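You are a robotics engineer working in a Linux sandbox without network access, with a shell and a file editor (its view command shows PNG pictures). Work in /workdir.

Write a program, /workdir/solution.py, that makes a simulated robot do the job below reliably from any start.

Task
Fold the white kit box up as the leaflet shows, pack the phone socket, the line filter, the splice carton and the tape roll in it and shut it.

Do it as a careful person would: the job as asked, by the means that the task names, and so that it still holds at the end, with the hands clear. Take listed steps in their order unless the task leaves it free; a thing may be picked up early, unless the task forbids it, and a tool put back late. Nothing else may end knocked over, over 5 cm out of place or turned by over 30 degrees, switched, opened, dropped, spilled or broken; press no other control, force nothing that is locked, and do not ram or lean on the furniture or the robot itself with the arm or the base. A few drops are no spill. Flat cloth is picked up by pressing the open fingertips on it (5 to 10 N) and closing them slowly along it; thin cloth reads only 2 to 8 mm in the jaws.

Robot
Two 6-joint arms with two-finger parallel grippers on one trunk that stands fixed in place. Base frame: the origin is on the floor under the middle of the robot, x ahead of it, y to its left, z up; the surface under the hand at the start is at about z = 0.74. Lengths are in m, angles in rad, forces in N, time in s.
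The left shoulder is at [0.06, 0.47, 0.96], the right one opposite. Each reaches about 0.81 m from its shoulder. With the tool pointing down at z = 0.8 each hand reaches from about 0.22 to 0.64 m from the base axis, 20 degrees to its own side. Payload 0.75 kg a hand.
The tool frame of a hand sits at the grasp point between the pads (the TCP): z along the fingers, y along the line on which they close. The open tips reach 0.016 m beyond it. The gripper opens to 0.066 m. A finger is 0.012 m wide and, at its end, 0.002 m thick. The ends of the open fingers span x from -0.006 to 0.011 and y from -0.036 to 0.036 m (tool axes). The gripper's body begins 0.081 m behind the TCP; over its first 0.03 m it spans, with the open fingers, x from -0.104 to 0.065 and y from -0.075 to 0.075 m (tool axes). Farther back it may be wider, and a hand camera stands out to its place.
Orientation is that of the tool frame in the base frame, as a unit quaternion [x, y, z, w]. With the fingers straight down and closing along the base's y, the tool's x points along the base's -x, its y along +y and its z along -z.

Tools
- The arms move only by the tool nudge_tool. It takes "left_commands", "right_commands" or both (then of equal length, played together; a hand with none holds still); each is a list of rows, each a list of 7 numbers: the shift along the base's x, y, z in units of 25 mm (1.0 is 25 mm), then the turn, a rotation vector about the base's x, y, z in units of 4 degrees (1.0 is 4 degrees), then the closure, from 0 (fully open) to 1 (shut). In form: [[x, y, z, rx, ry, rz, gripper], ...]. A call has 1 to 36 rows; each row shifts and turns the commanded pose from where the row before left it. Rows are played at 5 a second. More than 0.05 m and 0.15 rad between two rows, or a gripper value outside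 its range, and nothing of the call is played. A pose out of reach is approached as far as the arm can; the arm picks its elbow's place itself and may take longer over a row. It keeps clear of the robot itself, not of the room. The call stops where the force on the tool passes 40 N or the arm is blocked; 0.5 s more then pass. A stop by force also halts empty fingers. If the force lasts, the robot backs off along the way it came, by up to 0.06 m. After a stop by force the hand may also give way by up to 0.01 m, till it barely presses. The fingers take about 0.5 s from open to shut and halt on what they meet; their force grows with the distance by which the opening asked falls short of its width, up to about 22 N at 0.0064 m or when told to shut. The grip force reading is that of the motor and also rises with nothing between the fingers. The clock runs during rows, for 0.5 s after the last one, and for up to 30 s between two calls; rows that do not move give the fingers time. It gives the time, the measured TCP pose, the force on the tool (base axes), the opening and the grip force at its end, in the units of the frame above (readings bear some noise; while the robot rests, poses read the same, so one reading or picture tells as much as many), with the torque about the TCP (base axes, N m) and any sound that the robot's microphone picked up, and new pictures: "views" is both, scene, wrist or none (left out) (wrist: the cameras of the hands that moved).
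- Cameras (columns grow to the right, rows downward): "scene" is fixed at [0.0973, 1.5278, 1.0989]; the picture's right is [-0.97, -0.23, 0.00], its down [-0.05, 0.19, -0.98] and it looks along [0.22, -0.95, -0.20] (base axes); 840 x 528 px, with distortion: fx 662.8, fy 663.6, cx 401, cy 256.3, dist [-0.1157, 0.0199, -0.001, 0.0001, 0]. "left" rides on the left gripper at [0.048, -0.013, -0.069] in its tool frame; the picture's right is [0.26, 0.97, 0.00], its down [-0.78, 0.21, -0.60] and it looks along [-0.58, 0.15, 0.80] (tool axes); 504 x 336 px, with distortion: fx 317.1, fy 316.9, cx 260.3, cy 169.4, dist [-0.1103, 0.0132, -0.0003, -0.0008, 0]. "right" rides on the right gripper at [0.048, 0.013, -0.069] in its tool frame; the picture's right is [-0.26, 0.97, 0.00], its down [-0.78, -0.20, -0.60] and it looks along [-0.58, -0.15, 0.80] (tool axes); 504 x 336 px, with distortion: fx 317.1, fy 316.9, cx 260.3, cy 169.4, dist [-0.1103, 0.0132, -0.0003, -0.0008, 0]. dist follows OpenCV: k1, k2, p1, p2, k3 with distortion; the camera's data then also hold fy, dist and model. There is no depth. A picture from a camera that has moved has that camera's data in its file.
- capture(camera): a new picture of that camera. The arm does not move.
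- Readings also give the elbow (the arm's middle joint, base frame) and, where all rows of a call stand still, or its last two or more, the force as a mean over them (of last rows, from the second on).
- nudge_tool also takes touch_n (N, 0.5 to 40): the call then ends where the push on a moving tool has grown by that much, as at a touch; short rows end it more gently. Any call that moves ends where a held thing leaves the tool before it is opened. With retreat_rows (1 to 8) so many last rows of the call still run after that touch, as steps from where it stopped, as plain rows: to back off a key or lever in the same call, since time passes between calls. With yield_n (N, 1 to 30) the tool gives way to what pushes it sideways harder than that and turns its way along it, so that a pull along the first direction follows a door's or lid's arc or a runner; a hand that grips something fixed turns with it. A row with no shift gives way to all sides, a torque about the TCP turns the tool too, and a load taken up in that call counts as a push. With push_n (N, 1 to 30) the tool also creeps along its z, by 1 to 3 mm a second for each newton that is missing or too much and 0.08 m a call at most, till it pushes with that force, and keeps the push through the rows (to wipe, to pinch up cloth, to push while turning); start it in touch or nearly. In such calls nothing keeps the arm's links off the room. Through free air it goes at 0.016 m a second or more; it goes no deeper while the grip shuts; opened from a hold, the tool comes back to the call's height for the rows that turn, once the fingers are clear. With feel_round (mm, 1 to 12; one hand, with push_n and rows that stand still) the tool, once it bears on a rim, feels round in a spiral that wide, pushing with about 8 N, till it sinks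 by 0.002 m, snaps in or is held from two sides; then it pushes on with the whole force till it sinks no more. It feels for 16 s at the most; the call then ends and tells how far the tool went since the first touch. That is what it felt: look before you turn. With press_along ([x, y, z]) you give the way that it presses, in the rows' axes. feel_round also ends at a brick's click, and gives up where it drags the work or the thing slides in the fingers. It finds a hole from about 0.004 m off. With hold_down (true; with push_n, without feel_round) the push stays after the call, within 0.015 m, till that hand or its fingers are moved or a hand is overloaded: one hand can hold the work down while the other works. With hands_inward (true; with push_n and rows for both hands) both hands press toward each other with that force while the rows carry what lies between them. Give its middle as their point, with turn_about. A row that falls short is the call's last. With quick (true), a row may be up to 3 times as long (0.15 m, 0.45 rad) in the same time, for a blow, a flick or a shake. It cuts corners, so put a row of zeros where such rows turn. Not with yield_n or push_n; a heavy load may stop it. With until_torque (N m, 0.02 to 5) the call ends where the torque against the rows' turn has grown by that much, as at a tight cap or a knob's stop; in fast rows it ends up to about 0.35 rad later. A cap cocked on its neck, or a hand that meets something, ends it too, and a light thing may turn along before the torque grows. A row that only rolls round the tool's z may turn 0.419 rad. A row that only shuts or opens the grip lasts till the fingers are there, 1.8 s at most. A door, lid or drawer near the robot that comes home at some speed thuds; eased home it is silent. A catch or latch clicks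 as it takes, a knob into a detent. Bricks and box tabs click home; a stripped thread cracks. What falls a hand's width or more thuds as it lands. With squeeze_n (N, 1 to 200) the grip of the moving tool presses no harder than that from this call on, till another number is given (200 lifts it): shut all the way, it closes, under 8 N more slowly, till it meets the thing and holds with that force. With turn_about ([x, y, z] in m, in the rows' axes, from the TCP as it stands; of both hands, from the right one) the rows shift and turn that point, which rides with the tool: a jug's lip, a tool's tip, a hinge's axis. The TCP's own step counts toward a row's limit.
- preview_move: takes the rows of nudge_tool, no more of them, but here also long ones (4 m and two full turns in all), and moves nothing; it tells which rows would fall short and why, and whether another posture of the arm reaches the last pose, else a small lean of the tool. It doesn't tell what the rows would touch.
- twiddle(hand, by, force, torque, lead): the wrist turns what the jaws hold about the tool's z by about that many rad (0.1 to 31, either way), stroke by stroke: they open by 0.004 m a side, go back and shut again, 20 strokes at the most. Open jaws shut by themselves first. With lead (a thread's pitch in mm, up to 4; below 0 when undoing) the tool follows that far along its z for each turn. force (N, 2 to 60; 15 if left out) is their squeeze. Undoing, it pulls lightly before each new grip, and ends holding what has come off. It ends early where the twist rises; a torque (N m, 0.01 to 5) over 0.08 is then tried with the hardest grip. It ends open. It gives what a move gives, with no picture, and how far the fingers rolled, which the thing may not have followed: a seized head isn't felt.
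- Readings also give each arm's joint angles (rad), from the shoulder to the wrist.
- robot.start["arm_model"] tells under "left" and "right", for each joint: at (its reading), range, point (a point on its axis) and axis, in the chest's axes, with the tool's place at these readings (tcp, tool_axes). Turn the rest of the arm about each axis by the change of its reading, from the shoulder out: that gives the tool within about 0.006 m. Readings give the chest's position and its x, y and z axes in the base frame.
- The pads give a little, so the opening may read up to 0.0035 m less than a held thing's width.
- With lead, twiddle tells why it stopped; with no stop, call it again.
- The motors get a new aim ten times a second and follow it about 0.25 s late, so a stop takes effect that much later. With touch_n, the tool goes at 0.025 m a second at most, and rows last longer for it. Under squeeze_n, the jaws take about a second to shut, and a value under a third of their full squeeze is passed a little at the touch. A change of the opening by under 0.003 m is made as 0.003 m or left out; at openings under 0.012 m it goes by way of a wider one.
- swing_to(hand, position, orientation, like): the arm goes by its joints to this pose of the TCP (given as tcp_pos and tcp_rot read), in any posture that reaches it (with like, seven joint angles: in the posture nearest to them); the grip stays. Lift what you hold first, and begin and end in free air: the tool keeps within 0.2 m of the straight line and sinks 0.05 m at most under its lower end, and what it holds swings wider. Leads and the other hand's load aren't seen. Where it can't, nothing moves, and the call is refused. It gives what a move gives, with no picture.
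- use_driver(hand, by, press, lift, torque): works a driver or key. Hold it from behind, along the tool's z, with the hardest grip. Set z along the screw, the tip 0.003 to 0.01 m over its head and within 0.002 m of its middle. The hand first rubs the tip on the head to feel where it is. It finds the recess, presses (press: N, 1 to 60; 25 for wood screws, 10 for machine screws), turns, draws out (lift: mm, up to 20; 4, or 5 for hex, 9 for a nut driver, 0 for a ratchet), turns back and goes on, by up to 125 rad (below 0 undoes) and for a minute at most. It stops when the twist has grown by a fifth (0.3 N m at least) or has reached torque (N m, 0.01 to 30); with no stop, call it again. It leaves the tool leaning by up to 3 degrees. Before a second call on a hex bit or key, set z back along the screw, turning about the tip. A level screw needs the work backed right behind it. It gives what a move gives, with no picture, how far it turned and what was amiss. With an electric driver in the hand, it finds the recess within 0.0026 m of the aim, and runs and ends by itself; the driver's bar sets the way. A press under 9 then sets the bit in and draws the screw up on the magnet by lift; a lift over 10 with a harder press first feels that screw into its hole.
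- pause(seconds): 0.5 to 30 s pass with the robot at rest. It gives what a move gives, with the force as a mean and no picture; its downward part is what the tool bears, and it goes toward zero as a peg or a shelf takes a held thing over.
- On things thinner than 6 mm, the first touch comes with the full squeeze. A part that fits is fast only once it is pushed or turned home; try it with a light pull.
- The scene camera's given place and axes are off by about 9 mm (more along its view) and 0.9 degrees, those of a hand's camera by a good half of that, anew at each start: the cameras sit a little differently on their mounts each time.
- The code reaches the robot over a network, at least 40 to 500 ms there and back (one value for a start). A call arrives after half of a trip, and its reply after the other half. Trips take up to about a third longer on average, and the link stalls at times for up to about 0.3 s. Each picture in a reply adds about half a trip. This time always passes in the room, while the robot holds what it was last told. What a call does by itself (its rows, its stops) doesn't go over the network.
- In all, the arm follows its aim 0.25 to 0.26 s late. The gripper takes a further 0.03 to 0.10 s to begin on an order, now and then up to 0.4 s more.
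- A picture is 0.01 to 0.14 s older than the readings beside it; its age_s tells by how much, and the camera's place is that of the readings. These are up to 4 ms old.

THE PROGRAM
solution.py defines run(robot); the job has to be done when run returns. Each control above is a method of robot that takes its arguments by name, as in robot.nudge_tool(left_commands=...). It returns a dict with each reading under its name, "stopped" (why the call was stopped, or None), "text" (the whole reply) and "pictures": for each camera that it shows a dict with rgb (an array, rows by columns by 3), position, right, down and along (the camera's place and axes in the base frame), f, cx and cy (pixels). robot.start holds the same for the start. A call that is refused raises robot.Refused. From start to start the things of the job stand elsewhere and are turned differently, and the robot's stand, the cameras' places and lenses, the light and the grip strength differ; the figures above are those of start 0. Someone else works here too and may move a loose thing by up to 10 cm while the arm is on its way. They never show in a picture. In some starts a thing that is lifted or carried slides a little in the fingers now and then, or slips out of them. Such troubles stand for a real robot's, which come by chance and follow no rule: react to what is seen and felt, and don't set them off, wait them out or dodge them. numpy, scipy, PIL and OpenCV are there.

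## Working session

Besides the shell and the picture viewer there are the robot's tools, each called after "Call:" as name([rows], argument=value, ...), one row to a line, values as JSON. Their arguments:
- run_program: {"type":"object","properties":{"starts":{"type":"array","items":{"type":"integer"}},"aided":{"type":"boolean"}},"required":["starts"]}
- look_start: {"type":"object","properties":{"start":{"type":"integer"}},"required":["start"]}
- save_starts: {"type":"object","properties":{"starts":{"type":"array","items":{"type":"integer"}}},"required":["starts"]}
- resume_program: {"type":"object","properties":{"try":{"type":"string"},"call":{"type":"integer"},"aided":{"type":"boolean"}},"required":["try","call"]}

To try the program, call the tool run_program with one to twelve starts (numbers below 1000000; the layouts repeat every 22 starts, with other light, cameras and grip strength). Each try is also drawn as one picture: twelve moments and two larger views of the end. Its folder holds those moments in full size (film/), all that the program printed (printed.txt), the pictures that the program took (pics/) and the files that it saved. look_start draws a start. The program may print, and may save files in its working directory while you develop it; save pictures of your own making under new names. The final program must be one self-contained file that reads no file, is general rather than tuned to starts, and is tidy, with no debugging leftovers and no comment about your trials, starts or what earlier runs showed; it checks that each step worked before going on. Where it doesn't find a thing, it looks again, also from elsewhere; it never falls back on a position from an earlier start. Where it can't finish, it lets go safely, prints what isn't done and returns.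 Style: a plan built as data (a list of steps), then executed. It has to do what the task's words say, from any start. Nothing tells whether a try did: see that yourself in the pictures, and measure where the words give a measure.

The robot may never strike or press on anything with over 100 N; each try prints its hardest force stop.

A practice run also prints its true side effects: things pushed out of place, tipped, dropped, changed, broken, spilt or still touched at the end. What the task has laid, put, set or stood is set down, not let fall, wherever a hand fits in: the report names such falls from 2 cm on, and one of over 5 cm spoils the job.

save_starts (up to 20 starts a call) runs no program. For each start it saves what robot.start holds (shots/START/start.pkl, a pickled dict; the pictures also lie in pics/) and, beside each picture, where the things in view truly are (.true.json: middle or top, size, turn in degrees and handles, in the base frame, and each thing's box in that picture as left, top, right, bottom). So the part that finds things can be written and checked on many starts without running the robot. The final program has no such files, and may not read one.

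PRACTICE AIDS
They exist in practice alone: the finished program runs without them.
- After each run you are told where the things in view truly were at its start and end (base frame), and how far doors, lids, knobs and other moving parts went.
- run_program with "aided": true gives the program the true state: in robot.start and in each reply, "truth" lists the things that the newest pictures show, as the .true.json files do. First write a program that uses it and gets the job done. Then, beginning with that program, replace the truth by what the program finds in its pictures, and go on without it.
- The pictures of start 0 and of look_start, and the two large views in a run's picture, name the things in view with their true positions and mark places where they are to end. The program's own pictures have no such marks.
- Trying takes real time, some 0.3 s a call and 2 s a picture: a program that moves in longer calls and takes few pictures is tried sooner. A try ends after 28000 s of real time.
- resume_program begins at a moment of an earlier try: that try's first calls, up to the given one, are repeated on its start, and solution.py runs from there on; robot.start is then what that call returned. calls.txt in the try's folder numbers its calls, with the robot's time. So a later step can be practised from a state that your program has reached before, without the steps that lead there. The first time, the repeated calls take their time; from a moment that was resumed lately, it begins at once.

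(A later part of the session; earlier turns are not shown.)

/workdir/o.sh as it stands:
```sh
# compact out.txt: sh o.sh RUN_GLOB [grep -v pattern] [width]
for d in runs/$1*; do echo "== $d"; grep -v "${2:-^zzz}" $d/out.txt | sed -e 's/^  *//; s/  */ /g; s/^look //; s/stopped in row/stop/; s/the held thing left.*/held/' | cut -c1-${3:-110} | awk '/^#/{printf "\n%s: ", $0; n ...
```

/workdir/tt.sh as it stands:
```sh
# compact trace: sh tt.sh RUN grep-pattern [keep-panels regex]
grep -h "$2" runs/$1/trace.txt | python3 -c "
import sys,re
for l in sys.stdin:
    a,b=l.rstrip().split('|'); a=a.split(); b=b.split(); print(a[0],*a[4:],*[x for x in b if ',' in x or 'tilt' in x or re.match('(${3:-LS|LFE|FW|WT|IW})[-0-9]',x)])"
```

```bash
cd /workdir && sh o.sh 062_start112 zzz 130 | tail -12; echo; sh o.sh 062_start120 zzz 130 | tail -22
```

```text
# 15 left front ear in c309 t856: c321 0.43 d1.4 3.6,1.5,-1.2 LFE68/68 | c322+ 0.99 d0.6 0.2,-0.1,0.0 LFE69/68 | 
# 16 front wall up c322 t894: c336 0.99 d2.1 -0.2,0.8,-0.2 FW25/25 WT16/15 | c337+ 0.94 d0.9 -0.3,0.9,-0.2 FW26/25 WT12/15 | 
# 17 inner wall creased c337 t940: c351 0.99 d0.7 -0.8,1.3,-0.1 FW9/9 WT58/58 | 
# 18 inner wall rolled and its tabs home c351 t982: ! 377 heard: click, click | 
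# 19 back ears in c381 t1067: c382 0.93 d0.8 -0.3,1.2,-0.1 | c402 0.95 d0.7 -0.8,1.7,0.2 RBE88/88 LBE86/87 | 
# 20 back wall and lid up c402 t1128: c418 0.95 d0.8 -0.3,-0.2,-0.1 BW22/22 LID-2/-2 | 
# 21 phone socket packed c418 t1176: plan l phone n21 tilt25 skew0 -> 402,85  | see c419 phone 327,-153 e0,1 | plan l phone n21 tilt24 skew3 -> 396,85  | 
# 22 line filter packed c428 t1207: plan l line f n21 tilt0 skew0 -> 328,103  | see c429 line f 469,598 e3,1 | plan l line f n21 tilt0 skew0 -> 328,103  | 
# 23 splice carton packed c439 t1236: plan l splice n21 None  | plan r splice n23 tilt24 skew0 -> 338,-36  | see c441 splice 602,-186 e1,-0 | plan r splice n23 tilt24 skew0 -> 338,-36  | plan l splice n21 tilt0 skew0 -> 419,160  | see c452 splice 338,-34 e1,1 | plan l splice n21 tilt0 skew0 -> 419,160  | 
# 24 tape roll packed c462 t1290: plan l tape r n21 None  | plan r tape r n23 tilt12 skew0 -> 338,-36  | see c464 tape r 552,-97 e1,0 | plan r tape r n23 tilt12 skew0 -> 338,-36  | plan l tape r n21 tilt0 skew0 -> 341,165  | see c477 tape r 341,-40 e2,0 | plan l tape r n21 tilt0 skew0 -> 341,165  | 
# 25 lid shut c486 t1342: c502 0.96 d3.5 -1.2,1.1,0.1 BW3/4 LID2 | c503+ 0.77 d0.8 -0.9,1.1,0.1 BW3/4 LID-1 | c504++ 0.77 d0.7 -0.9,1.1,0.0 BW3/4 LID-1 | c505++ 0.93 d0.7 -1.2,1.1,-0.0 BW2/4 LID-2 FL69 RS92/91 RBE88/88 RW85 LS91/91 LBE86/86 LW91 | c521 0.94 d3.7 -1.2,1.5,-0.1 BW-6/2 LID13 | c522+ 0.94 d1.7 -1.1,1.5,-0.2 BW0/2 LID-0 | c523++ 0.89 d0.8 -1.2,1.4,-0.2 BW2/2 LID-2 | c539 0.93 d3.8 -1.7,1.7,0.0 BW-7/2 LID13 | c540+ 0.82 d1.1 -1.7,1.8,-0.0 BW1/2 LID2/-2 | c541++ 0.87 d1.0 -1.6,0.8,0.0 BW0/2 LID2 | c557 0.73 d0.7 -1.5,1.2,0.2 BW111/2 LID78 | c558+ 0.72 d0.5 -2.2,1.1,0.1 BW99/2 LID82 | c559++ 0.91 d1.6 -0.8,1.1,0.1 BW2/2 LID-2 | real 2484 sim 1728.5 | LS90 RS91 LBE85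 RBE87 WT88 BW2 LID-2 LW90 RW84 FL74 | 
19:59:52

# 3 blank in the middle c101 t300: c108 1.00 d0.5 -0.5,0.2,-0.1 | 
# 4 right hand calibrated c108 t324: c119 1.00 d0.5 -0.3,0.1,-0.0 | cal 8 [4.0, 3.0, 2.0, 1.0, 2.0, 2.0, 9.0, 3.0] | 
# 5 things found c119 t371: MISS c120 phone 434,674 | see c120 line f 341,633 e2,1 | see c121 phone 434,673 e1,-0 | see c123 tape r 484,-156 e3,0 | see c124 splice 571,-56 e1,-0 | 
# 6 room to fold c124 t389: 
# 7 right side up c124 t389: c134 1.00 d0.7 -0.4,0.2,-0.1 RS8/7 | c141 1.00 d1.0 -0.7,-0.2,-0.1 RS20/20 | c150 1.00 d0.8 -0.6,-0.1,0.0 RS35/34 | c157 1.00 d0.5 -0.6,0.1,-0.0 | c164 1.00 d0.6 0.2,0.1,-0.1 RS56/56 | c174 1.00 d0.8 -0.6,-0.7,0.0 RS77/76 RFE0/0 RBE0/0 | 
# 8 left side upright c174 t528: c183 0.98 d0.6 -0.3,-0.0,0.0 LS80/80 LFE-6/-6 LBE-6/-6 | 
# 9 left wing up c183 t550: c192 0.99 d0.9 -1.1,0.5,-0.1 LW4/5 | c201 1.00 d0.8 -0.6,0.9,-0.0 LW31/31 | c210 0.99 d0.8 -0.3,0.5,0.0 LW54/55 | c220 0.99 d0.6 -0.2,0.2,0.1 LW82/82 | c229 0.99 d0.7 0.2,0.1,0.0 LW95/95 | 
# 10 right wing up c229 t666: c238 1.00 d0.8 0.4,0.6,0.1 RW10/10 | c247 1.00 d2.0 -0.4,0.1,-0.0 RW33/34 | c248+ 1.00 d0.5 -0.3,0.4,-0.0 RW34/34 | c257 0.98 d0.7 0.3,0.0,-0.1 RW62/61 | c267 1.00 d0.7 -0.2,0.9,0.0 RW95/94 | 
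# 11 flap up c267 t772: c277 0.97 d1.1 -0.4,0.3,0.1 FL29/28 | c284 0.98 d0.5 -0.5,0.1,-0.0 | c293 1.00 d1.1 0.1,0.2,0.0 FL60/58 | c294+ 1.00 d0.6 -0.0,0.1,-0.0 FL60/58 | c303 1.00 d0.9 -0.5,0.5,0.0 FL70/68 | 
# 12 inner wall's edge raised c303 t872: c313 1.00 d0.7 -0.3,-0.0,0.1 WT10/10 | 
# 13 box in both hands' reach c313 t897: c321 0.99 d0.5 -0.1,-0.4,0.0 | 
# 14 right front ear in c321 t918: c333 0.95 d0.8 -1.3,-0.4,0.4 RFE69/69 | 
# 15 left front ear in c333 t952: c346 0.58 d0.9 0.1,1.0,0.2 LFE68/69 | c347+ 0.94 d0.7 0.7,1.0,0.1 LFE70/69 | 
# 16 front wall up c347 t996: c362 0.70 d1.2 0.4,1.8,0.2 FW26/26 WT16/14 | c363+ 0.82 d0.9 -0.4,1.6,0.1 FW28/26 WT10/14 | c364++ 0.95 d0.8 -0.1,1.1,-0.0 FW28/26 WT10/14 | 
# 17 inner wall creased c364 t1056: c377 0.99 d0.7 -0.0,0.4,-0.0 FW8/9 WT61/60 | 
# 18 inner wall rolled and its tabs home c377 t1099: ! 398 heard: click, click | 
# 19 back ears in c401 t1174: c402 0.87 d0.7 0.1,0.9,0.1 | c422 0.91 d0.8 -0.1,-0.0,-0.2 RBE89/88 LBE88/87 | 
# 20 back wall and lid up c422 t1236: c438 0.44 d3.4 -0.1,-26.0,-1.1 BW25/2 LID-31/-2 | c439+ 0.84 d1.1 0.1,-0.7,-0.7 BW6/2 LID-6/-2 | c447 0.90 d0.7 0.1,0.8,-0.2 | c463 0.77 d1.1 -0.0,-0.9,-0.6 BW16/14 LID-3/-2 | c464+ 0.76 d0.9 0.1,-0.8,-0.5 BW17/14 LID-7/-2 | c465++ 0.86 d0.6 -1.2,-0.9,-0.6 BW15/14 LID-4/-2 | 
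# 21 phone socket packed c465 t1393: plan l phone n21 tilt0 skew0 -> 410,78  | see c466 phone 433,674 e1,0 | plan l phone n21 tilt0 skew0 -> 410,78  | 
# 22 line filter packed c474 t1427: plan l line f n21 tilt0 skew0 -> 338,93  | see c475 line f 339,634 e2,1 | plan l line f n21 tilt0 skew0 -> 338,93  | 
# 23 splice carton packed c485 t1457: plan l splice n21 None  | plan r splice n23 None  | plan l splice n156 None  | see c487 splice 571,-55 e1,1 | plan l splice n21 None  | plan r splice n23 None  | plan l splice n156 None  | see c488 splice 571,-55 e1,1 | plan l splice n21 None  | plan r splice n23 None  | plan l splice n156 None  | see c489 splice 571,-55 e1,1 | plan l splice n63 None  | plan r splice n23 None  | plan l splice n156 None  | see c490 splice 571,-56 e1,1 | plan l splice n63 None  | plan r splice n23 None  | plan l splice n156 None  | see c491 splice 570,-55 e1,1 | plan l splice n63 None  | plan r splice n23 None  | plan l splice n156 None  | see c492 splice 571,-56 e1,1 | plan l splice n189 None  | plan r splice n23 None  | plan l splice n156 None  | see c493 splice 572,-55 e2,1 | plan l splice n189 None  | plan r splice n23 None  | plan l splice n156 None  | see c494 splice 571,-56 e1,-0 | plan l splice n189 None  | plan r splice n23 None  | plan l splice n156 None  | see c495 splice 571,-55 e1,1 | plan l splice n424 None  | plan r splice n23 None  | plan l splice n156 None  | see c496 splice 571,-56 e1,-0 | plan l splice n424 None  | plan r splice n23 None  | plan l splice n156 None  | see c497 splice 571,-55 e1,1 | plan l splice n424 None  | plan r splice n23 None  | plan l splice n156 None  | real 1929 sim 1493.2 | LS90 RS91 LBE87 RBE88 WT96 BW14 LID-2 LW89 RW94 FL68 | 
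19:59:52
```

```bash
cd /workdir && awk '$1>="c486"' runs/062_start112/trace.txt | grep -E '^c(48[6-9]|49[0-9]|50[0-2]) ' | cut -c1-220; echo; for s in 115 119 121 122; do echo $s; grep -n "lid shut" runs/062_start$s/out.txt; done; cat src/z_dev.py | sed -n 1,135p
```

```text
c486 t1342 transfer:1847 pack:1911 l[-36,32,49]e[0,1,-1] w62.3/62 g0 F5 tape[-1,1,-39]t0 | 1.8,4.7,-0.5 LS91 RS91 LFE90 RFE90 LBE86 RBE88 FW90 WT89 IW90 BW16
c487 t1347 lid_shut:1667 work:2081 l[-1,349,160]e[-1,0,-1] w4.6/4 g0 F8 | 1.8,4.6,-0.5 LS91 RS91 LBE86 RBE88 BW16 LID-4 LW90 RW84 FL62
c488 t1352 lid_shut:1668 work:2081 r[2,-125,99]e[2,0,4] w55.7/56 g0 F10 | 1.8,4.6,-0.5 LS91 RS91 LFE90 RFE90 FW90 WT89 IW90 BW17 LID-4 LW90 FL62
c489 t1354 lid_shut:1670 work:2081 r[2,-100,39]e[2,0,5] w55.7/56 g0 F10 | 1.8,4.6,-0.5 LS91 RS91 LFE90 RFE90 FW90 WT89 IW90 BW17 LID-4 LW90 FL62
c490 t1360 lid_shut:1671 work:2081 l[0,112,183]e[0,-1,-2] w4.6/4 g0 F7 | 5.0,-0.1,-0.2 LS91 RS91 LFE90 RFE90 LBE86 RBE88 FW90 WT89 IW90 BW4
c491 t1362 lid_shut:1672 work:2081 l[1,104,52]e[1,0,0] w20.0/20 g0 F7 | 5.1,0.1,-0.2 LS91 LFE90 RFE90 LBE86 RBE88 FW90 WT89 IW90 BW4 LID-4
c492 t1365 lid_shut:1673 work:2081 l[3,67,58]e[3,0,0] w63.5/66 g0 F5 | 5.0,0.5,-0.1 LS91 RS91 LFE90 RFE90 LBE86 RBE88 FW90 WT89 IW90 BW4
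c493 t1366 settle:374 lid_shut:1674 l[2,67,58]e[2,0,0] w63.5/66 g0 F6 | 5.0,0.5,-0.1 LS91 RS91 LFE90 RFE90 LBE86 RBE88 FW90 WT89 IW90 BW4
c494 t1368 settle:374 lid_shut:1674 l[-1,67,58]e[-1,0,0] w63.5/66 g0 F9 | 5.0,0.7,-0.1 LS91 RS91 LFE90 RFE90 LBE86 RBE88 FW90 WT89 IW90 BW4
c495 t1370 lid_shut:1676 work:2081 r[3,-98,102]e[3,0,2] w55.7/56 g0 F10 | 5.0,0.7,-0.1 LS91 RS91 LFE90 RFE90 LBE86 RBE88 FW90 WT89 IW90 BW4
c496 t1373 lid_shut:1678 work:2081 l[-2,65,59]e[-2,-2,1] w63.5/66 g0 F7 r[0,-76,85]e[0,2,4] w55.7/56 g0 F11 | 5.0,0.7,-0.1 LS91 RS91 LFE90 RFE90 LBE86 RBE88 FW90 WT89 IW90 BW4
c497 t1375 lid_shut:1679 work:2081 l[-1,63,52]e[-1,-2,0] w63.5/64 g0 F8 r[-4,-82,66]e[-4,3,5] w55.7/56 g0 F4 | 5.0,0.7,-0.1 LS91 RS91 LFE90 RFE90 LBE86 RBE88 FW90 WT89 IW90 BW4
c498 t1377 lid_shut:1682 work:2081 l[-2,64,51]e[-2,-1,-2] w63.5/64 g0 F7 r[2,-163,125]e[1,2,3] w55.7/56 g0 F10 | 5.0,0.7,-0.1 LS91 RS91 LFE90 RFE90 LBE86 RBE88 FW90 WT89 IW90 BW4
c499 t1380 lid_shut:1684 work:2081 l[-2,68,42]e[-2,3,-5] w63.5/63 g0 F9 | 5.0,0.7,-0.1 LS91 RS91 LFE90 RFE90 LBE86 RBE88 FW90 WT89 IW90 BW4
c500 t1382 lid_shut:1686 work:2081 l[-3,77,167]e[-2,0,0] w63.5/63 g0 F5 | 5.0,0.7,-0.1 LS91 RS91 LFE90 RFE90 LBE86 RBE88 FW90 WT89 IW90 BW4
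c501 t1388 park:1063 picture_from:1090 r[-69,-532,260]e[1,3,2] w55.7/56 g0 F7 | 5.0,0.7,-0.1 LS91 RS91 LFE90 LBE86 RBE88 FW90 WT89 IW90 BW4 LID-4
c502 t1391 picture_from:1091 view:1104 l[37,-41,176]e[1,0,0] w63.5/66 g0 F16 | 5.0,0.7,-0.1 LS91 RS91 LFE90 RFE90 LBE86 RBE88 FW90 WT89 IW90 BW4

115
112:# 25 lid shut c512 t1490
119
113:# 25 lid shut c496 t1357
121
109:# 25 lid shut c463 t1238
122
126:# 25 lid shut c563 t1680


import os, pickle, time, traceback
OUT = open('out.txt', 'w')
_m = re.search(r'(\d+)_start(\d+)', os.getcwd())
RUN, START = (int(_m[1]), int(_m[2])) if _m else (0, int(os.environ.get('START', 14)))
def say(*a): print(*a, file=OUT, flush=True)
def r1(v, n=1): return np.round(np.asarray(v, float), n).tolist()
AB = {'left side':'LS','right side':'RS','left front ear':'LFE','right front ear':'RFE','left back ear':'LBE','right back ear':'RBE','front wall':'FW','wall top':'WT','inner wall':'IW','back wall':'BW','lid':'LID','left lid wing':'LW','right lid wing':'RW','lid flap':'FL'}
class Log:
    def __init__(s, robot):
        s.r = robot; s.start = robot.start; s.Refused = robot.Refused; s.log = [('start', {}, dict(robot.start, pictures=dict(robot.start.get('pictures', {}))))]; s.truth = {}; s.take(robot.start)
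    def hook(s, n, k, r): pass
    def take(s, r):
        if 'truth' in r: s.truth = {t['name'].replace('white kit box ', '').replace('white kit box', 'box'): t for t in r['truth']}
    def __getattr__(s, n):
        f = getattr(s.r, n)
        def g(**k):
            r = f(**k); s.log.append((n, k, dict(r, pictures=dict(r.get('pictures') or {})))); s.take(r); s.hook(n, k, r)
            if n == 'nudge_tool':
                x = [l for l in r['text'].split('\n') if l and not l.startswith(('left_', 'right_', 'time', 'chest', 'left joints', 'right joints', 'stops so', 'picture')) and '.png' not in l]
                if x: say('   !', OFFSET + len(s.log) - 1, re.sub(r'\(the readings.*?\)', '', ' '.join(x))[:130])
            return r
        return g
def true_box(job):
    th = job.rig.robot.truth
    if 'box' not in th: return None
    if 'back wall' not in th and 'lid' in th:
        p = (np.array(th['lid']['pivot']) - th['box']['centre']) * 1000; p = turn(EZ, -th['box']['yaw']) @ p; th['back wall'] = dict(now=np.degrees(np.arctan2(p[2], p[1] - 94.6)), pivot=None)
    if 'lid' not in th and 'lid flap' in th:
        p = (np.array(th['lid flap']['pivot']) - th['box']['centre']) * 1000; p = turn(EZ, -th['box']['yaw']) @ p - EY * 94.6; lid = np.degrees(np.arccos(np.clip((p[1:] @ p[1:] - 52.1 ** 2 - 182 ** 2) / (2 * 52.1 * 182), -1, 1))) * (norm(p[1:]) < 230)
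        th['lid'] = dict(now=lid, pivot=None); th.setdefault('back wall', dict(now=np.degrees(np.arctan2(p[2], p[1]) - np.arctan2(182 * sind(lid), 52.1 + 182 * cosd(lid))), pivot=None))
    b = th['box']; flat = lambda *n: all(k in th and abs(th[k]['now']) < 2 for k in n)
    ref = {'left side': (-91, 0), 'right side': (91, 0), 'front wall': (0, -94.5), 'back wall': (0, 94.6)}
    if flat('front wall'): ref['wall top'] = (0, -146.6)
    if flat('back wall'): ref['lid'] = (0, 146.7)
    a = np.array([(0, 0)] + [v for k, v in ref.items() if k in th and th[k]['pivot'] is not None]); c = np.array([b['centre'][:2]] + [th[k]['pivot'][:2] for k in ref if k in th and th[k]['pivot'] is not None]) * 1000
    yaw = np.degrees(np.angle((((c - c.mean(0)) @ [1, 1j]) * ((a - a.mean(0)) @ [1, -1j])).sum())) if len(a) > 2 else b['yaw']
    return Box(*(c.mean(0) - turn(EZ, yaw)[:2, :2] @ a.mean(0)), yaw, {k: th[k]['now'] if k in th and k != 'floor' else job.box.angles[k] for k in PANELS})
TRACE = open('trace.txt', 'w'); STATES = {}; OFFSET = 0; FAKE = os.environ.get('FAKE'); RESUME = None; STOP = None; SNAP = ()
import sys
def angles_text(th, only=None): return ' '.join(f"{v}{th[k]['now']:.0f}" for k, v in AB.items() if k in th and abs(th[k]['now']) > 1.5 and (not only or k in only))
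def call_no(job): return OFFSET + len(job.rig.robot.log) - 1
def box_error(job):
    b = true_box(job) if job.box else None
    if b is None or not hasattr(job, 'D'): return b, ''
    E = inv(job.box.frame) @ job.D @ b.frame; th = job.rig.robot.truth
    return b, f"{E[0,3]:.1f},{E[1,3]:.1f},{heading(E):.1f}" + (f" tilt{th['box']['tilt']}" if th['box']['tilt'] > 1 else '')
def trace(job, n, k, r):
    if 'left_tcp_pos' not in r or job.box is None: return
    f = sys._getframe(2); names = []
    while f and len(names) < 2:
        if f.f_code.co_name not in ('g', 'call', 'play', 'move', 'hook', '<lambda>', 'travel', 'wrapped'): names.append(f'{f.f_code.co_name}:{f.f_lineno}')
        f = f.f_back
    t = f"c{call_no(job)} t{r['time_s']:.0f} {' '.join(names)}"; B = inv(job.box.frame)
    for a in job.rig.arms.values():
        if a.name + '_commands' in k or k.get('hand') == a.name:
            a.read(r); t += f" {a.name[0]}{str([round(v) for v in carry(B @ a.true_pose(), TIP)]).replace(' ', '')}e{str([round(v) for v in a.miss()]).replace(' ', '')} w{a.opening:.1f}/{a.width:.0f} g{a.squeeze:.0f} F{norm(a.felt):.0f}"
    if 'transfer' in t or 'set_down' in t:
        for a in job.rig.arms.values():
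            for nm in SIZES:
                th = job.rig.robot.truth.get(nm)
                if th and hasattr(job, 'D') and a.name + '_commands' in k:
                    p = carry(job.D, np.array(th['centre']) * 1000); d = p - carry(a.true_pose(), TIP)
                    if norm(d) < 60: t += f" {nm[:4]}{str([round(v) for v in d]).replace(' ', '')}t{th.get('tilt')}"
    print(t, '|', box_error(job)[1], angles_text(job.rig.robot.truth), file=TRACE, flush=True)
_locate, _look, _note, _plan, _calibrate = locate_box, Job.look, Job.note_item, plan_transfer, calibrate
def locate_box(pictures, box, loose):
    job = JOB; before = job.box; f = _locate(pictures, box, loose); job.box = f.box
    b, e = box_error(job); job.box = before; th = job.rig.robot.truth
    keep(job, pictures[-1], 'look', prior=vars(box), loose=dict(loose), n=len(pictures))
    say(f"  look c{call_no(job)}" + '+' * (len(pictures) - 1), f"{f.share:.2f} d{f.doubt:.1f}", e, *[f"{AB[n]}{f.box.angles[n]:.0f}" + (f"/{th[n]['now'] + (th['inner wall']['now'] if n == 'wall top' and 'inner wall' in th else 0):.0f}" if n in th else '') for n in loose])
    return f
LOOKS = []; SEEN = []
def keep(job, picture, kind, **more):
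    c = next(c for c in job.cameras.values() if c.last is picture); b = true_box(job) if hasattr(job, 'D') else None; th = job.rig.robot.truth
    if b: F = job.D @ b.frame; b = dict(x=F[0, 3], y=F[1, 3], yaw=heading(F), angles=b.angles)
    items = {n: (*carry(job.D, np.array(th[n]['centre']) * 1000), th[n]['yaw'] + heading(job.D), th[n].get('tilt')) for n in SIZES if n in th and hasattr(job, 'D')}
    LOOKS.append(dict(kind=kind, call=call_no(job), hand=c.arm.name, rgb=picture.rgb, focal=picture.focal, centre=picture.centre, dist=picture.dist, pose=picture.pose, q=picture.q,
                      fingers=picture.fingers, tints=c.tints, true=b, seen=[k for k in PANELS if k in th], items=items, box=vars(job.box), known={n: (i.x, i.y, i.yaw) for n, i in job.items.items()}, **more))
def note_item(job, picture, name):
    if not LOOKS or LOOKS[-1]['rgb'] is not picture.rgb: keep(job, picture, 'item', name=name, who=sys._getframe(1).f_code.co_name)
    old = dict(job.items); r = _note(job, picture, name); th = job.rig.robot.truth
    if name in th and hasattr(job, 'D'):
        c = carry(job.D, np.array(th[name]['centre']) * 1000); t = Item(name, c[0], c[1], th[name]['yaw'] + heading(job.D)); px = picture.project(t.points()); vis = (picture.shows(px) & (sample(picture.fingers, px) == 0)).mean()
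        if r: i = job.items[name]; say(f"  see c{call_no(job)} {name[:6]} {i.x:.0f},{i.y:.0f} e{np.hypot(i.x - t.x, i.y - t.y):.0f},{0 if i.round else (i.yaw - t.yaw + 45) % 90 - 45:.0f}")
        elif vis > .9: say(f"  MISS c{call_no(job)} {name[:6]} {t.x:.0f},{t.y:.0f}")
    elif r: i = job.items[name]; say(f"  see c{call_no(job)} {name[:6]} {i.x:.0f},{i.y:.0f}")
    return r
Job.note_item = note_item
def plan_transfer(job, arm, item, places, tilt):
    t = time.time(); m = _plan(job, arm, item, places, tilt)
    say(f"  plan {arm.name[0]} {item.name[:6]} n{len(places)}", f"tilt{np.degrees(np.arccos(-m.pose[2, 2])):.0f} skew{m.item.yaw - item.yaw:.0f} -> {m.goal.x:.0f},{m.goal.y:.0f}" if m else None, f't{time.time() - t:.0f}' * (time.time() - t > 3)); return m
ARM_KEYS = ('command', 'aim', 'width', 'force', 'drift', 'bias', 'adrift')
def dump(job, k):
    return pickle.dumps(dict(k=k, arms={n: {k: getattr(a, k) for k in ARM_KEYS} for n, a in job.rig.arms.items()}, box=job.box and vars(job.box), clicks=job.rig.clicks, D=getattr(job, 'D', None),
        cams={a.name: (c.values, c.mount, c.tints, c.hidden) for a, c in job.cameras.items()}, items={n: (i.x, i.y, i.yaw) for n, i in job.items.items()}, rest=dict(bench_end=job.bench_end, lost=job.lost, bare=job.bare, searched=job.searched, stirred=job.stirred, unsure=job.unsure, attempt=job.attempt)))
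def load(job, data):
    d = pickle.loads(data); job.box = Box(**d['box']); job.rig.clicks = d['clicks']; vars(job).update(d['rest']); job.items = {n: Item(n, *v) for n, v in d['items'].items()}
    if d['D'] is not None: job.D = d['D']
    for a, c in job.cameras.items():
        v, c.mount, c.tints, c.hidden = d['cams'][a.name]; c.adopt(v); c.last.fingers = c.hidden; vars(a).update(d['arms'][a.name])
    return d['k']
def logged(k, step):
    def work(job, *a):
        if job.box: STATES[call_no(job)] = dump(job, k)
        if job.attempt == 0: say(f"# {k} {step.goal} c{call_no(job)} t{job.rig.reply['time_s']:.0f}")
        if STOP is not None and k >= STOP: raise KeyboardInterrupt
        try: r = step.work(job, *a)
        except Trouble as e:
            say(f'  TROUBLE c{call_no(job)}', str(e)[:50]); SEEN.append((k, str(e)[:18]))
            if SEEN.count(SEEN[-1]) > 2: raise KeyboardInterrupt
            raise
        if k == 0 and true_box(job): job.D = job.box.frame @ inv(true_box(job).frame)
        if step.work is calibrate: c = job.cameras[job.rig.arms[a[0]]]; say('  cal', len(c.views), r1(c.misfits, 0))
        if r and k in SNAP: job.rig.robot.capture(camera='scene')
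        return r
    return step._replace(work=work)
_run, _init = run, Job.__init__
def run(robot):
    global OFFSET
    L = Log(robot); t = time.time(); PLAN[:] = [logged(k, s) for k, s in enumerate(PLAN)]
    if RESUME: OFFSET = RESUME[1]; L.start = dict(robot.start, pictures=pickle.load(open(f'/workdir/runs/{RESUME[0]:03d}_start{START}/first.pkl', 'rb')))
    pickle.dump(L.start['pictures'], open('first.pkl', 'wb'))
    def init(job, robot):
        global JOB
        JOB = job; _init(job, robot); L.hook = lambda n, k, r: trace(job, n, k, r)
        if RESUME:
            for c in job.cameras.values(): c.last.rgb = c.last.rgb
            del PLAN[:load(job, pickle.load(open(f'/workdir/runs/{RESUME[0]:03d}_start{START}/states.pkl', 'rb'))[RESUME[1]])]
    Job.__init__ = init
    try: _run(L)
    except KeyboardInterrupt: pass
    except Exception: say(traceback.format_exc()[-900:])
    finally: pickle.dump(LOOKS, open('looks.pkl', 'wb')); pickle.dump(STATES, open('states.pkl', 'wb')); pickle.dump(L.log, open('log.pkl', 'wb')); say('real', round(time.time() - t), 'sim', JOB.rig.reply.get('time_s'), '|', angles_text(L.truth))
```

```bash
cd /workdir && sh tt.sh 062_start120 '^c4\(2[2-9]\|3[0-7]\|4[89]\|5[0-9]\|6[0-2]\) ' 'BW|LID|LW'; echo; sh tt.sh 062_start112 '^c4\(0[2-9]\|1[0-9]\|2[0-9]\|[3-8]0\) ' 'BW|LID|LW'
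```

```text
c422 l[-53,106,136]e[2,-3,0] w65.3/66 g0 F4 0.3,0.7,0.0 LW94
c423 l[-81,263,257]e[-1,-2,-1] w65.3/66 g0 F6 -0.1,-0.0,-0.2 LW94
c424 r[-1,-88,104]e[-1,-1,0] w56.0/56 g0 F11 -0.0,-0.0,-0.1
c425 r[-2,-88,57]e[-2,-1,-2] w56.0/56 g0 F3 -0.0,-0.0,-0.1
c426 r[-2,-88,56]e[-2,-1,-3] w56.0/56 g0 F8 -0.0,-0.0,-0.1
c427 r[-1,-87,59]e[-1,0,-1] w56.0/56 g0 F11 -0.0,-0.0,-0.1
c428 r[1,-88,56]e[1,-1,0] w56.0/56 g0 F13 -0.0,-0.0,-0.1
c429 l[-89,212,96]e[-1,0,0] w40.0/40 g0 F4 -0.1,-0.0,-0.1 LW94
c430 l[-90,211,26]e[-3,-1,0] w12.0/12 g0 F3 0.1,-0.1,-0.1 LW93
c431 l[-88,211,26]e[-1,-1,0] w0.8/0 g32 F2 -0.2,-0.1,0.2 LW89
c432 l[-88,63,113]e[0,0,2] w0.8/0 g33 F10 4.0,-58.3,2.1 BW56 LID11 LW88
c433 l[-89,180,73]e[-2,-11,2] w1.0/0 g33 F13 -8.0,-24.8,-1.9 tilt9 BW22 LID4 LW90
c434 l[-87,164,132]e[0,-1,1] w39.8/40 g0 F4 -8.1,-25.1,-1.7 tilt9 BW24 LID-2 LW90
c435 l[-80,263,258]e[0,-2,0] w39.8/40 g0 F3 -8.1,-25.6,-1.7 tilt8
c436 r[-1,-87,105]e[-1,0,2] w56.0/56 g0 F6 -8.3,-32.8,-1.3 BW2
c437 r[-83,-534,258]e[-1,1,0] w56.0/56 g0 F6 -8.2,-32.8,-1.3 BW2 LID-2 LW90
c448 l[-80,264,258]e[0,-2,0] w64.8/66 g0 F6 0.2,0.7,-0.1 BW2 LID-2 LW90
c449 r[-3,-88,102]e[-3,-1,-1] w56.0/56 g0 F11 0.1,0.8,-0.2 BW2
c450 r[-2,-87,58]e[-2,0,-2] w56.0/56 g0 F4 0.1,0.8,-0.2 BW2
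c451 r[-3,-87,56]e[-3,0,-3] w56.0/56 g0 F12 0.1,0.8,-0.2 BW2
c452 r[0,-88,58]e[0,-1,-1] w56.0/56 g0 F5 0.1,0.8,-0.2 BW2
c453 r[1,-87,55]e[1,0,0] w56.0/56 g0 F14 0.1,0.8,-0.2 BW2
c454 l[-87,212,100]e[0,-1,-1] w39.8/40 g0 F4 0.2,0.8,-0.3 BW2 LID-2 LW90
c455 l[-90,212,29]e[-3,0,-1] w11.8/12 g0 F2 -0.0,0.7,-0.1 BW2 LID-2 LW90
c456 l[-90,212,29]e[-2,0,-1] w1.6/0 g7 F1 -0.7,1.2,0.1 BW2 LID-3 LW89
c457 l[-86,65,116]e[1,2,5] w0.8/0 g33 F14 1.2,-8.4,0.3 BW88 LID-7 LW90
c458 l[-87,183,74]e[1,-8,3] w0.8/0 g33 F10 1.3,-6.7,0.1 tilt3 BW21 LID6 LW89
c459 l[-86,164,131]e[2,-1,1] w39.8/40 g0 F5 1.3,-6.9,0.1 tilt2 BW22 LID-2 LW89
c460 l[-80,264,259]e[0,-3,1] w39.8/40 g0 F4 1.3,-6.9,0.1 tilt2 BW17
c461 r[1,-87,104]e[1,0,1] w56.0/56 g0 F6 0.3,-9.7,0.1 BW12
c462 r[-86,-534,257]e[-2,0,-2] w56.0/56 g0 F7 0.3,-9.7,0.1 BW14 LID-2 LW89

c402 l[-79,-18,197]e[1,-2,-1] w65.3/66 g0 F8 -1.3,-1.6,-0.1
c403 l[-77,267,258]e[2,-1,0] w65.3/66 g0 F7 -0.7,1.7,0.1 LW94
c404 r[0,-88,105]e[0,-1,2] w56.5/56 g0 F10 -0.8,1.7,0.2
c405 r[-1,-88,61]e[-1,-1,1] w56.5/56 g0 F3 -0.8,1.7,0.2
c406 r[1,-86,60]e[1,1,0] w56.5/56 g0 F9 -0.8,1.7,0.2
c407 r[2,-87,59]e[2,0,0] w56.5/56 g0 F14 -0.8,1.7,0.2
c408 r[1,-87,56]e[1,0,1] w56.3/56 g0 F15 -0.8,1.7,0.2
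c409 l[-88,212,94]e[0,0,-2] w40.0/40 g0 F3 -0.6,1.9,-0.0 LW94
c410 l[-87,211,23]e[0,-1,-3] w11.9/12 g0 F4 -0.9,1.9,-0.1 LW94
c411 l[-87,211,23]e[0,-1,-3] w1.7/0 g6 F6 -0.9,1.9,-0.1 LW89
c412 l[-87,64,111]e[1,2,0] w1.7/0 g6 F12 -0.8,1.8,0.3 BW90 LID3 LW91
c413 l[-87,189,71]e[1,-2,0] w1.7/0 g6 F9 -0.8,1.8,0.2 BW24 LW90
c414 l[-88,165,131]e[0,1,0] w40.3/40 g0 F5 -0.7,1.9,0.0 BW22 LID-2 LW90
c415 l[-79,268,257]e[0,1,-1] w40.3/40 g0 F5 -0.7,1.9,0.0 BW21
c416 r[1,-85,103]e[1,3,0] w56.5/56 g0 F5 -1.7,0.9,-0.6 BW21 LW90
c417 r[-76,-530,259]e[0,2,1] w56.5/56 g0 F6 -1.9,0.9,-0.6 BW22 LID-2 LW90
c418 l[-1,292,168]e[0,0,-2] w64.4/66 g0 F4 -1.9,0.9,-0.6 BW22 LID-2 LW90
c419 l[-63,-235,87]e[-1,-1,3] w64.4/66 g0 F9 -0.2,-0.2,-0.0 BW22
c420 l[-44,-289,52]e[2,-2,1] w64.4/66 g0 F4 phon[-2,2,-42]t0 -0.2,-0.2,-0.0 BW22
c421 l[-44,-287,35]e[2,0,2] w64.4/66 g0 F4 phon[-2,0,-25]t0 -0.2,-0.2,-0.0 BW22
c422 l[-44,-285,30]e[2,2,-4] w64.4/66 g0 F8 phon[-2,-2,-19]t0 -0.2,-0.2,-0.0 BW22
c423 l[-47,-285,29]e[0,2,-5] w64.4/66 g0 F5 phon[0,-2,-19]t0 -0.2,-0.2,-0.0 BW22
c424 l[-47,-286,5]e[-1,1,-1] w64.4/66 g0 F20 phon[0,-1,6]t0 -0.2,-0.2,-0.0 BW22
c425 l[-46,-288,5]e[0,-2,-1] w54.5/0 g33 F5 phon[0,-1,6]t1 -0.2,-0.2,-0.0 BW22
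c426 l[21,-48,72]e[1,0,-1] w54.5/0 g33 F12 phon[-1,-1,6]t0 -0.2,-0.2,-0.0 BW22
c427 l[21,-46,6]e[1,2,-1] w54.2/0 g33 F8 phon[-1,0,6]t0 -0.2,-0.2,-0.0 BW22
c428 l[22,-47,74]e[2,1,1] w63.2/63 g0 F5 -0.2,-0.2,-0.0 BW22
c429 l[69,454,94]e[0,-1,0] w66.1/66 g0 F10 2.0,4.7,-0.3 BW16 LID-4 LW90
c430 l[87,463,49]e[0,-3,0] w62.9/62 g0 F8 line[-2,5,-40]t0 2.0,4.7,-0.3 BW16 LID-4 LW90
c440 l[-77,266,258]e[3,0,0] w47.8/48 g0 F7 1.8,4.6,-0.5 BW16 LID-4 LW90
c450 r[-37,-169,46]e[0,1,1] w53.1/53 g0 F5 spli[0,2,-36]t0 1.8,4.6,-0.5 BW17 LID-4 LW90
c460 l[43,27,71]e[1,0,0] w42.9/0 g33 F5 spli[1,0,11]t1 1.8,4.7,-0.5 BW16
c470 r[176,-228,-1]e[-3,0,-6] w51.9/0 g33 F12 tape[3,0,9]t0 1.9,4.7,-0.6 BW17 LID-4 LW90
c480 l[-33,-174,29]e[0,0,-3] w65.0/66 g0 F19 tape[-2,1,-22]t0 1.8,4.7,-0.5 BW16
```

```bash
cd /workdir; echo; sh o.sh 062_start123 zzz 130 | tail -3;  sh o.sh 062_start127 zzz 130 | tail -5
```

```text
# 17 inner wall creased c384 t1032: c398 0.97 d0.8 0.9,0.4,0.2 FW9/9 WT58/58 | 
# 18 inner wall rolled and its tabs home c398 t1071: c437 0.93 d1.6 0.2,0.4,-0.0 FW50/51 WT98/106 LS82/82 RS82/82 LFE76/81 RFE80/81 | c438+ 0.81 d1.3 0.3,6.3,0.1 FW58 WT97 LS82/82 RS82/82 LFE92 RFE86 | c439++ 0.84 d0.6 0.6,6.2,0.1 FW58/51 WT97/106 LS82/82 RS82/82 LFE92/81 RFE80/81 | c474 0.96 d1.8 0.3,0.8,0.1 FW50/50 WT99/107 LS82/82 RS82/82 LFE83/81 RFE80/81 | c475+ 0.92 d0.8 0.3,4.1,0.0 FW55/50 WT98/107 LS82/82 RS81/82 LFE80/81 RFE80/81 | c496 0.91 d1.4 0.2,3.2,0.1 FW51/51 WT102/107 LS82/82 RS82/82 LFE80/81 RFE80/81 | c497+ 0.91 d0.8 0.5,5.2,0.0 FW57/51 WT96/107 LS82/82 RS82/82 LFE86/81 RFE77/81 | c518 0.96 d2.5 -1.3,-0.9,-0.0 FW49/51 WT98/106 LS82/82 RS82/82 LFE74/81 RFE80/81 | c519+ 0.72 d0.7 -1.3,4.9,-0.0 FW57/51 WT98/106 LS82/82 RS82/82 LFE97/81 RFE74 | c520++ 0.69 d1.0 -1.0,5.1,-0.0 FW57/51 WT98/106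 LS82/82 RS83/82 LFE97/81 RFE80/81 | c521++ 0.88 d0.9 -0.1,4.9,0.1 FL72 RS82/82 RW92 LS82/82 LW91 FW56/51 WT99/106 LFE96/81 RFE80/81 | ! 537 stop 5 (right hand): held | ! 538 stop 6 (right hand): held | ! 548 heard: click, click | real 2654 sim 1753.2 | LS89 RS89 LBE-4 RBE-5 WT86 LW86 RW92 FL70 | 
20:01:11
# 15 left front ear in c287 t810: c298 0.70 d0.7 1.9,0.9,-0.3 LFE69/69 | c299+ 0.96 d0.5 0.8,0.7,0.0 LFE69/69 | 
# 16 front wall up c299 t854: c312 0.84 d9.8 0.1,1.1,0.1 FW28/26 WT9/11 | c313+ 0.97 d0.9 0.9,0.6,0.2 FW27/26 WT9/11 | 
# 17 inner wall creased c313 t900: c326 1.00 d0.7 0.5,0.6,-0.0 FW9/9 WT61/61 | 
# 18 inner wall rolled and its tabs home c326 t942: TROUBLE c358 the inner wall sits on the ears | c367 0.93 d1.9 1.5,2.2,-0.1 FW53/51 WT78/84 LS80/80 RS77/78 LFE93/80 RFE95/78 | c368+ 0.85 d2.0 1.0,7.3,-0.2 FW61/51 WT72/84 LS80/80 RS78/78 LFE87/80 RFE86/78 | c369++ 0.86 d0.8 0.8,1.3,-0.1 FW52/51 WT80/84 LS80/80 RS78/78 LFE80/80 RFE79/78 | TROUBLE c401 the inner wall sits on the ears | c410 0.94 d1.2 0.7,1.0,0.2 FW51/52 WT83/86 LS80/80 RS78/78 LFE96/80 RFE95/79 | c411+ 0.82 d0.6 0.5,4.3,0.2 FW57/52 WT77/86 LS80/80 RS78/78 LFE77/80 RFE80/79 | TROUBLE c443 the inner wall sits on the ears | real 2077 sim 1391.4 | LS84 RS84 LFE98 RFE98 LBE-7 RBE-3 FW91 WT32 IW68 | 
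20:01:11
```

```bash
cd /workdir && sh tt.sh 062_start123 '^c4\(0[3-9]\|[12][0-9]\|3[0-2]\|8[0-9]\|9[0-1]\) ' 'LS|RS|LFE|RFE|FW|WT|IW' | sed 's/ LS\([0-9]*\) RS\([0-9]*\)/ S\1,\2/; s/ LFE\([0-9]*\) RFE\([0-9]*\)/ E\1,\2/'; echo;  sh tt.sh 062_start123 '^c5\(2[6-9]\|[34][0-9]\) ' 'LS|RS|LFE|RFE|FW|WT|IW'| sed 's/ LS\([0-9]*\) RS\([0-9]*\)/ S\1,\2/; s/ LFE\([0-9]*\) RFE\([0-9]*\)/ E\1,\2/'
```

```text
c403 l[1,53,2]e[1,2,-1] w39.9/40 g0 F18 0.8,0.4,0.3 S71,71 E72,68 FW9
c404 r[-12,-180,68]e[-2,1,-1] w65.9/66 g0 F8 0.9,0.4,0.2 S71,71 E72,68 FW9 WT43 IW15
c405 r[-8,-110,36]e[2,-1,1] w65.9/66 g0 F5 0.9,0.6,0.2 S71,71 E71,68 FW26 WT43 IW15
c406 r[-10,-91,66]e[0,-2,-1] w65.9/66 g0 F4 0.9,0.6,0.2 S70,69 E83,82 FW72 WT42 IW15
c407 r[-7,-80,69]e[3,-4,-1] w65.9/66 g0 F11 0.9,0.6,0.2 S70,70 E100,100 FW88 WT36 IW14
c408 r[-8,-82,63]e[2,-2,2] w46.2/46 g0 F4 0.9,0.8,0.3 S72,71 E104,104 FW92 WT33 IW13
c409 r[-7,-74,59]e[3,4,15] w34.7/35 g0 F18 0.9,0.8,0.3 S81,81 E110,110 FW94 WT43 IW33
c410 r[-10,-87,67]e[0,0,0] w65.9/66 g0 F12 0.9,1.0,0.3 S80,81 E87,87 FW77 WT43 IW16
c411 r[-9,-78,70]e[1,-2,1] w65.9/66 g0 F11 0.9,1.0,0.3 S80,81 E98,96 FW91 WT38 IW15
c412 r[-9,-83,62]e[1,-2,1] w45.8/46 g0 F3 0.9,1.0,0.3 S79,80 E99,98 FW91 WT38 IW15
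c413 r[-7,-77,52]e[3,2,8] w35.5/35 g2 F15 0.9,1.2,0.3 S84,84 E99,99 FW91 WT42 IW49
c414 r[-10,-88,67]e[0,-1,0] w65.9/66 g0 F12 0.9,1.2,0.3 S80,82 E86,87 FW75 WT43 IW22
c415 r[-7,-79,69]e[3,-3,0] w65.9/66 g0 F11 0.9,1.2,0.3 S80,82 E96,94 FW89 WT39 IW22
c416 r[-8,-83,61]e[2,-2,0] w46.4/46 g0 F4 0.9,1.2,0.3 S80,81 E98,96 FW91 WT38 IW21
c417 r[-8,-77,50]e[2,2,6] w36.3/35 g0 F10 0.9,1.2,0.3 S85,85 E97,96 FW91 WT51 IW44
c418 r[-8,-83,30]e[2,1,5] w26.0/26 g1 F14 0.9,1.8,0.3 S88,88 E90,90 FW88 WT75 IW65
c419 r[-11,-84,11]e[-1,2,4] w21.6/22 g0 F15 0.9,1.8,0.3 S89,89 E90,90 FW89 WT92 IW69
c420 r[-11,-91,13]e[-1,2,6] w12.6/12 g0 F4 0.9,1.8,0.3 S89,89 E90,90 FW90 WT73 IW102
c421 r[-12,-91,9]e[-2,1,2] w6.3/0 g7 F11 0.9,1.8,0.3 S89,89 E90,90 FW90 WT79 IW102
c422 r[-13,-92,45]e[-3,1,2] w5.5/0 g32 F16 -0.1,1.4,0.2 S89,89 E90,90 FW90 WT72 IW108
c423 r[-13,-92,45]e[-3,1,2] w5.5/0 g33 F26 -0.1,1.4,0.2 S89,89 E90,90 FW90 WT72 IW108
c424 r[34,-93,9]e[-1,0,2] w12.2/12 g0 F16 -0.9,-0.6,-0.0 S89,89 E90,90 FW90 WT73 IW104
c425 r[37,-92,9]e[2,0,2] w11.5/12 g0 F3 -0.1,0.0,0.3 S89,89 E90,90 FW90 WT73 IW106
c426 r[37,-93,8]e[2,0,1] w6.1/0 g6 F9 -0.1,0.0,0.3 S89,89 E90,90 FW90 WT77 IW104
c427 r[31,-93,40]e[-4,-1,-3] w5.5/0 g33 F20 -0.9,0.0,-0.2 S89,89 E90,90 FW90 WT72 IW108
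c428 r[31,-93,40]e[-4,-1,-3] w5.5/0 g34 F31 -0.9,-0.2,-0.2 S89,89 E90,90 FW90 WT72 IW108
c429 r[-36,-92,13]e[4,1,6] w12.0/12 g1 F8 -2.9,-2.4,-1.2 S89,89 E90,90 FW89 WT75 IW97
c430 r[-38,-91,13]e[2,1,6] w12.0/12 g1 F9 -2.3,-1.6,-1.2 S89,89 E90,90 FW89 WT72 IW101
c431 r[-39,-93,6]e[1,-1,-1] w6.3/0 g6 F10 -2.1,-1.4,-1.1 S89,89 E90,90 FW90 WT77 IW104
c432 r[-44,-93,38]e[-4,-1,-5] w5.5/0 g33 F10 -2.3,-1.0,-1.1 S89,89 E90,90 FW90 WT71 IW109
c480 l[1,52,2]e[1,1,-1] w40.1/40 g0 F23 0.3,4.1,0.0 S82,82 E81,81 FW50 WT45 IW62
c481 r[-12,-181,69]e[-2,0,1] w64.0/66 g0 F8 0.3,4.1,0.0 S82,82 E81,81 FW50 WT45 IW62
c482 r[-9,-108,36]e[1,0,1] w64.0/66 g0 F5 0.3,4.1,0.0 S81,82 E85,84 FW59 WT44 IW59
c483 r[-11,-90,67]e[-1,-1,0] w64.3/66 g0 F3 0.3,4.1,0.0 S79,79 E89,88 FW71 WT38 IW56
c484 r[-9,-78,69]e[1,-3,-1] w64.3/66 g1 F10 0.3,4.1,0.0 S80,80 E103,102 FW87 WT33 IW52
c485 r[-11,-81,62]e[-1,-1,1] w46.2/46 g0 F3 0.3,4.1,0.0 S81,81 E99,98 FW89 WT31 IW51
c486 r[-8,-75,50]e[2,3,6] w34.7/35 g0 F12 0.5,4.1,-0.1 S84,84 E98,96 FW90 WT30 IW67
c487 r[-11,-88,67]e[-1,0,0] w65.9/66 g0 F12 0.7,4.1,-0.1 S81,82 E86,86 FW73 WT36 IW58
c488 r[-8,-78,69]e[2,-2,-1] w65.9/66 g0 F11 0.7,4.1,-0.1 S82,82 E99,97 FW87 WT34 IW55
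c489 r[-9,-82,61]e[1,-1,0] w45.8/46 g0 F4 0.7,4.1,-0.1 S83,83 E93,91 FW89 WT35 IW54
c490 r[-9,-77,47]e[1,1,3] w34.2/35 g2 F13 0.9,4.1,-0.1 S84,84 E89,89 FW88 WT32 IW74
c491 r[-8,-78,40]e[2,5,15] w26.5/26 g5 F17 0.9,4.1,-0.1 S85,85 E92,92 FW91 WT28 IW96

c526 l[2,52,2]e[2,1,-1] w39.9/40 g0 F16 0.3,4.9,0.0 S82,82 E81,81 FW51 WT45 IW62
c527 r[-11,-182,69]e[-1,0,1] w63.6/66 g0 F9 0.3,4.9,0.0 S82,82 E81,81 FW51 WT45 IW62
c528 r[-10,-110,36]e[0,-1,1] w63.6/66 g0 F5 0.3,4.9,0.0 S82,82 E84,83 FW58 WT44 IW59
c529 r[-10,-89,66]e[0,-1,-1] w63.6/66 g0 F4 0.3,4.9,0.0 S79,79 E88,87 FW70 WT38 IW56
c530 r[-10,-77,68]e[0,-1,-1] w63.8/66 g1 F11 0.3,4.9,0.0 S80,80 E104,102 FW88 WT32 IW52
c531 r[-10,-81,59]e[0,-1,-1] w46.0/46 g0 F3 0.3,5.1,0.0 S81,81 E96,95 FW87 WT32 IW51
c532 r[-9,-75,47]e[2,3,3] w34.2/35 g0 F12 0.5,5.2,0.1 S84,84 E93,91 FW89 WT32 IW73
c533 r[-12,-88,67]e[-2,0,0] w65.7/66 g0 F12 0.5,5.2,0.1 S81,82 E86,86 FW71 WT37 IW57
c534 r[-10,-78,68]e[0,-2,-2] w65.7/66 g0 F11 0.5,5.2,0.1 S81,82 E99,95 FW86 WT34 IW54
c535 r[-10,-81,61]e[0,0,0] w46.0/46 g0 F4 0.5,5.2,0.1 S83,83 E94,92 FW89 WT34 IW54
c536 r[-9,-77,47]e[1,2,4] w34.2/35 g0 F12 0.4,5.4,0.2 S84,84 E89,89 FW88 WT34 IW71
c537 r[-9,-77,39]e[2,6,13] w26.5/26 g3 F7 0.4,5.4,0.2 S85,85 E92,92 FW90 WT32 IW96
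c538 r[-6,-75,29]e[4,10,22] w20.4/22 g2 F4 1.6,11.0,0.7 S87,87 E90,90 FW89 WT54 IW98
c539 r[-8,-87,20]e[2,5,13] w13.4/12 g0 F4 1.0,3.0,0.7 S88,88 E90,90 FW89 WT71 IW98
c540 r[-8,-88,18]e[2,4,11] w6.1/0 g6 F10 1.7,4.8,0.4 S89,89 E90,90 FW90 WT75 IW105
c541 r[-9,-97,39]e[1,-5,-4] w5.7/0 g20 F2 1.0,-5.4,-0.4 tilt2 S89,89 E90,90 FW90 WT76 IW104
c542 r[-11,-101,31]e[-1,-8,-12] w5.7/0 g21 F14 -0.5,-8.5,-0.4 S89,89 E90,90 FW90 WT77 IW103
c543 r[39,-86,25]e[4,6,18] w11.8/12 g0 F15 10.7,4.3,2.2 S89,89 E90,90 FW90 WT77 IW102
c544 r[40,-84,25]e[5,9,18] w11.5/12 g0 F1 13.3,8.6,0.7 S89,89 E90,90 FW90 WT77 IW102
c545 r[40,-84,24]e[5,8,17] w6.1/0 g8 F14 13.7,9.0,0.2 S89,89 E90,90 FW90 WT78 IW102
c546 r[36,-90,54]e[1,3,11] w0.0/0 g25 F14 13.5,4.8,-0.1 S89,89 E90,90 FW90 WT85 IW94
c547 r[36,-90,54]e[1,2,11] w0.0/0 g26 F20 13.3,4.8,-0.3 S89,89 E90,90 FW89 WT87 IW92
c548 r[-40,-85,24]e[0,7,17] w12.0/12 g0 F12 11.6,7.1,-0.6 S89,89 E90,90 FW90 WT89 IW90
c549 r[-39,-85,24]e[1,8,17] w12.4/12 g0 F13 11.3,8.3,-0.4 S89,89 E90,90 FW90 WT86 IW93
```

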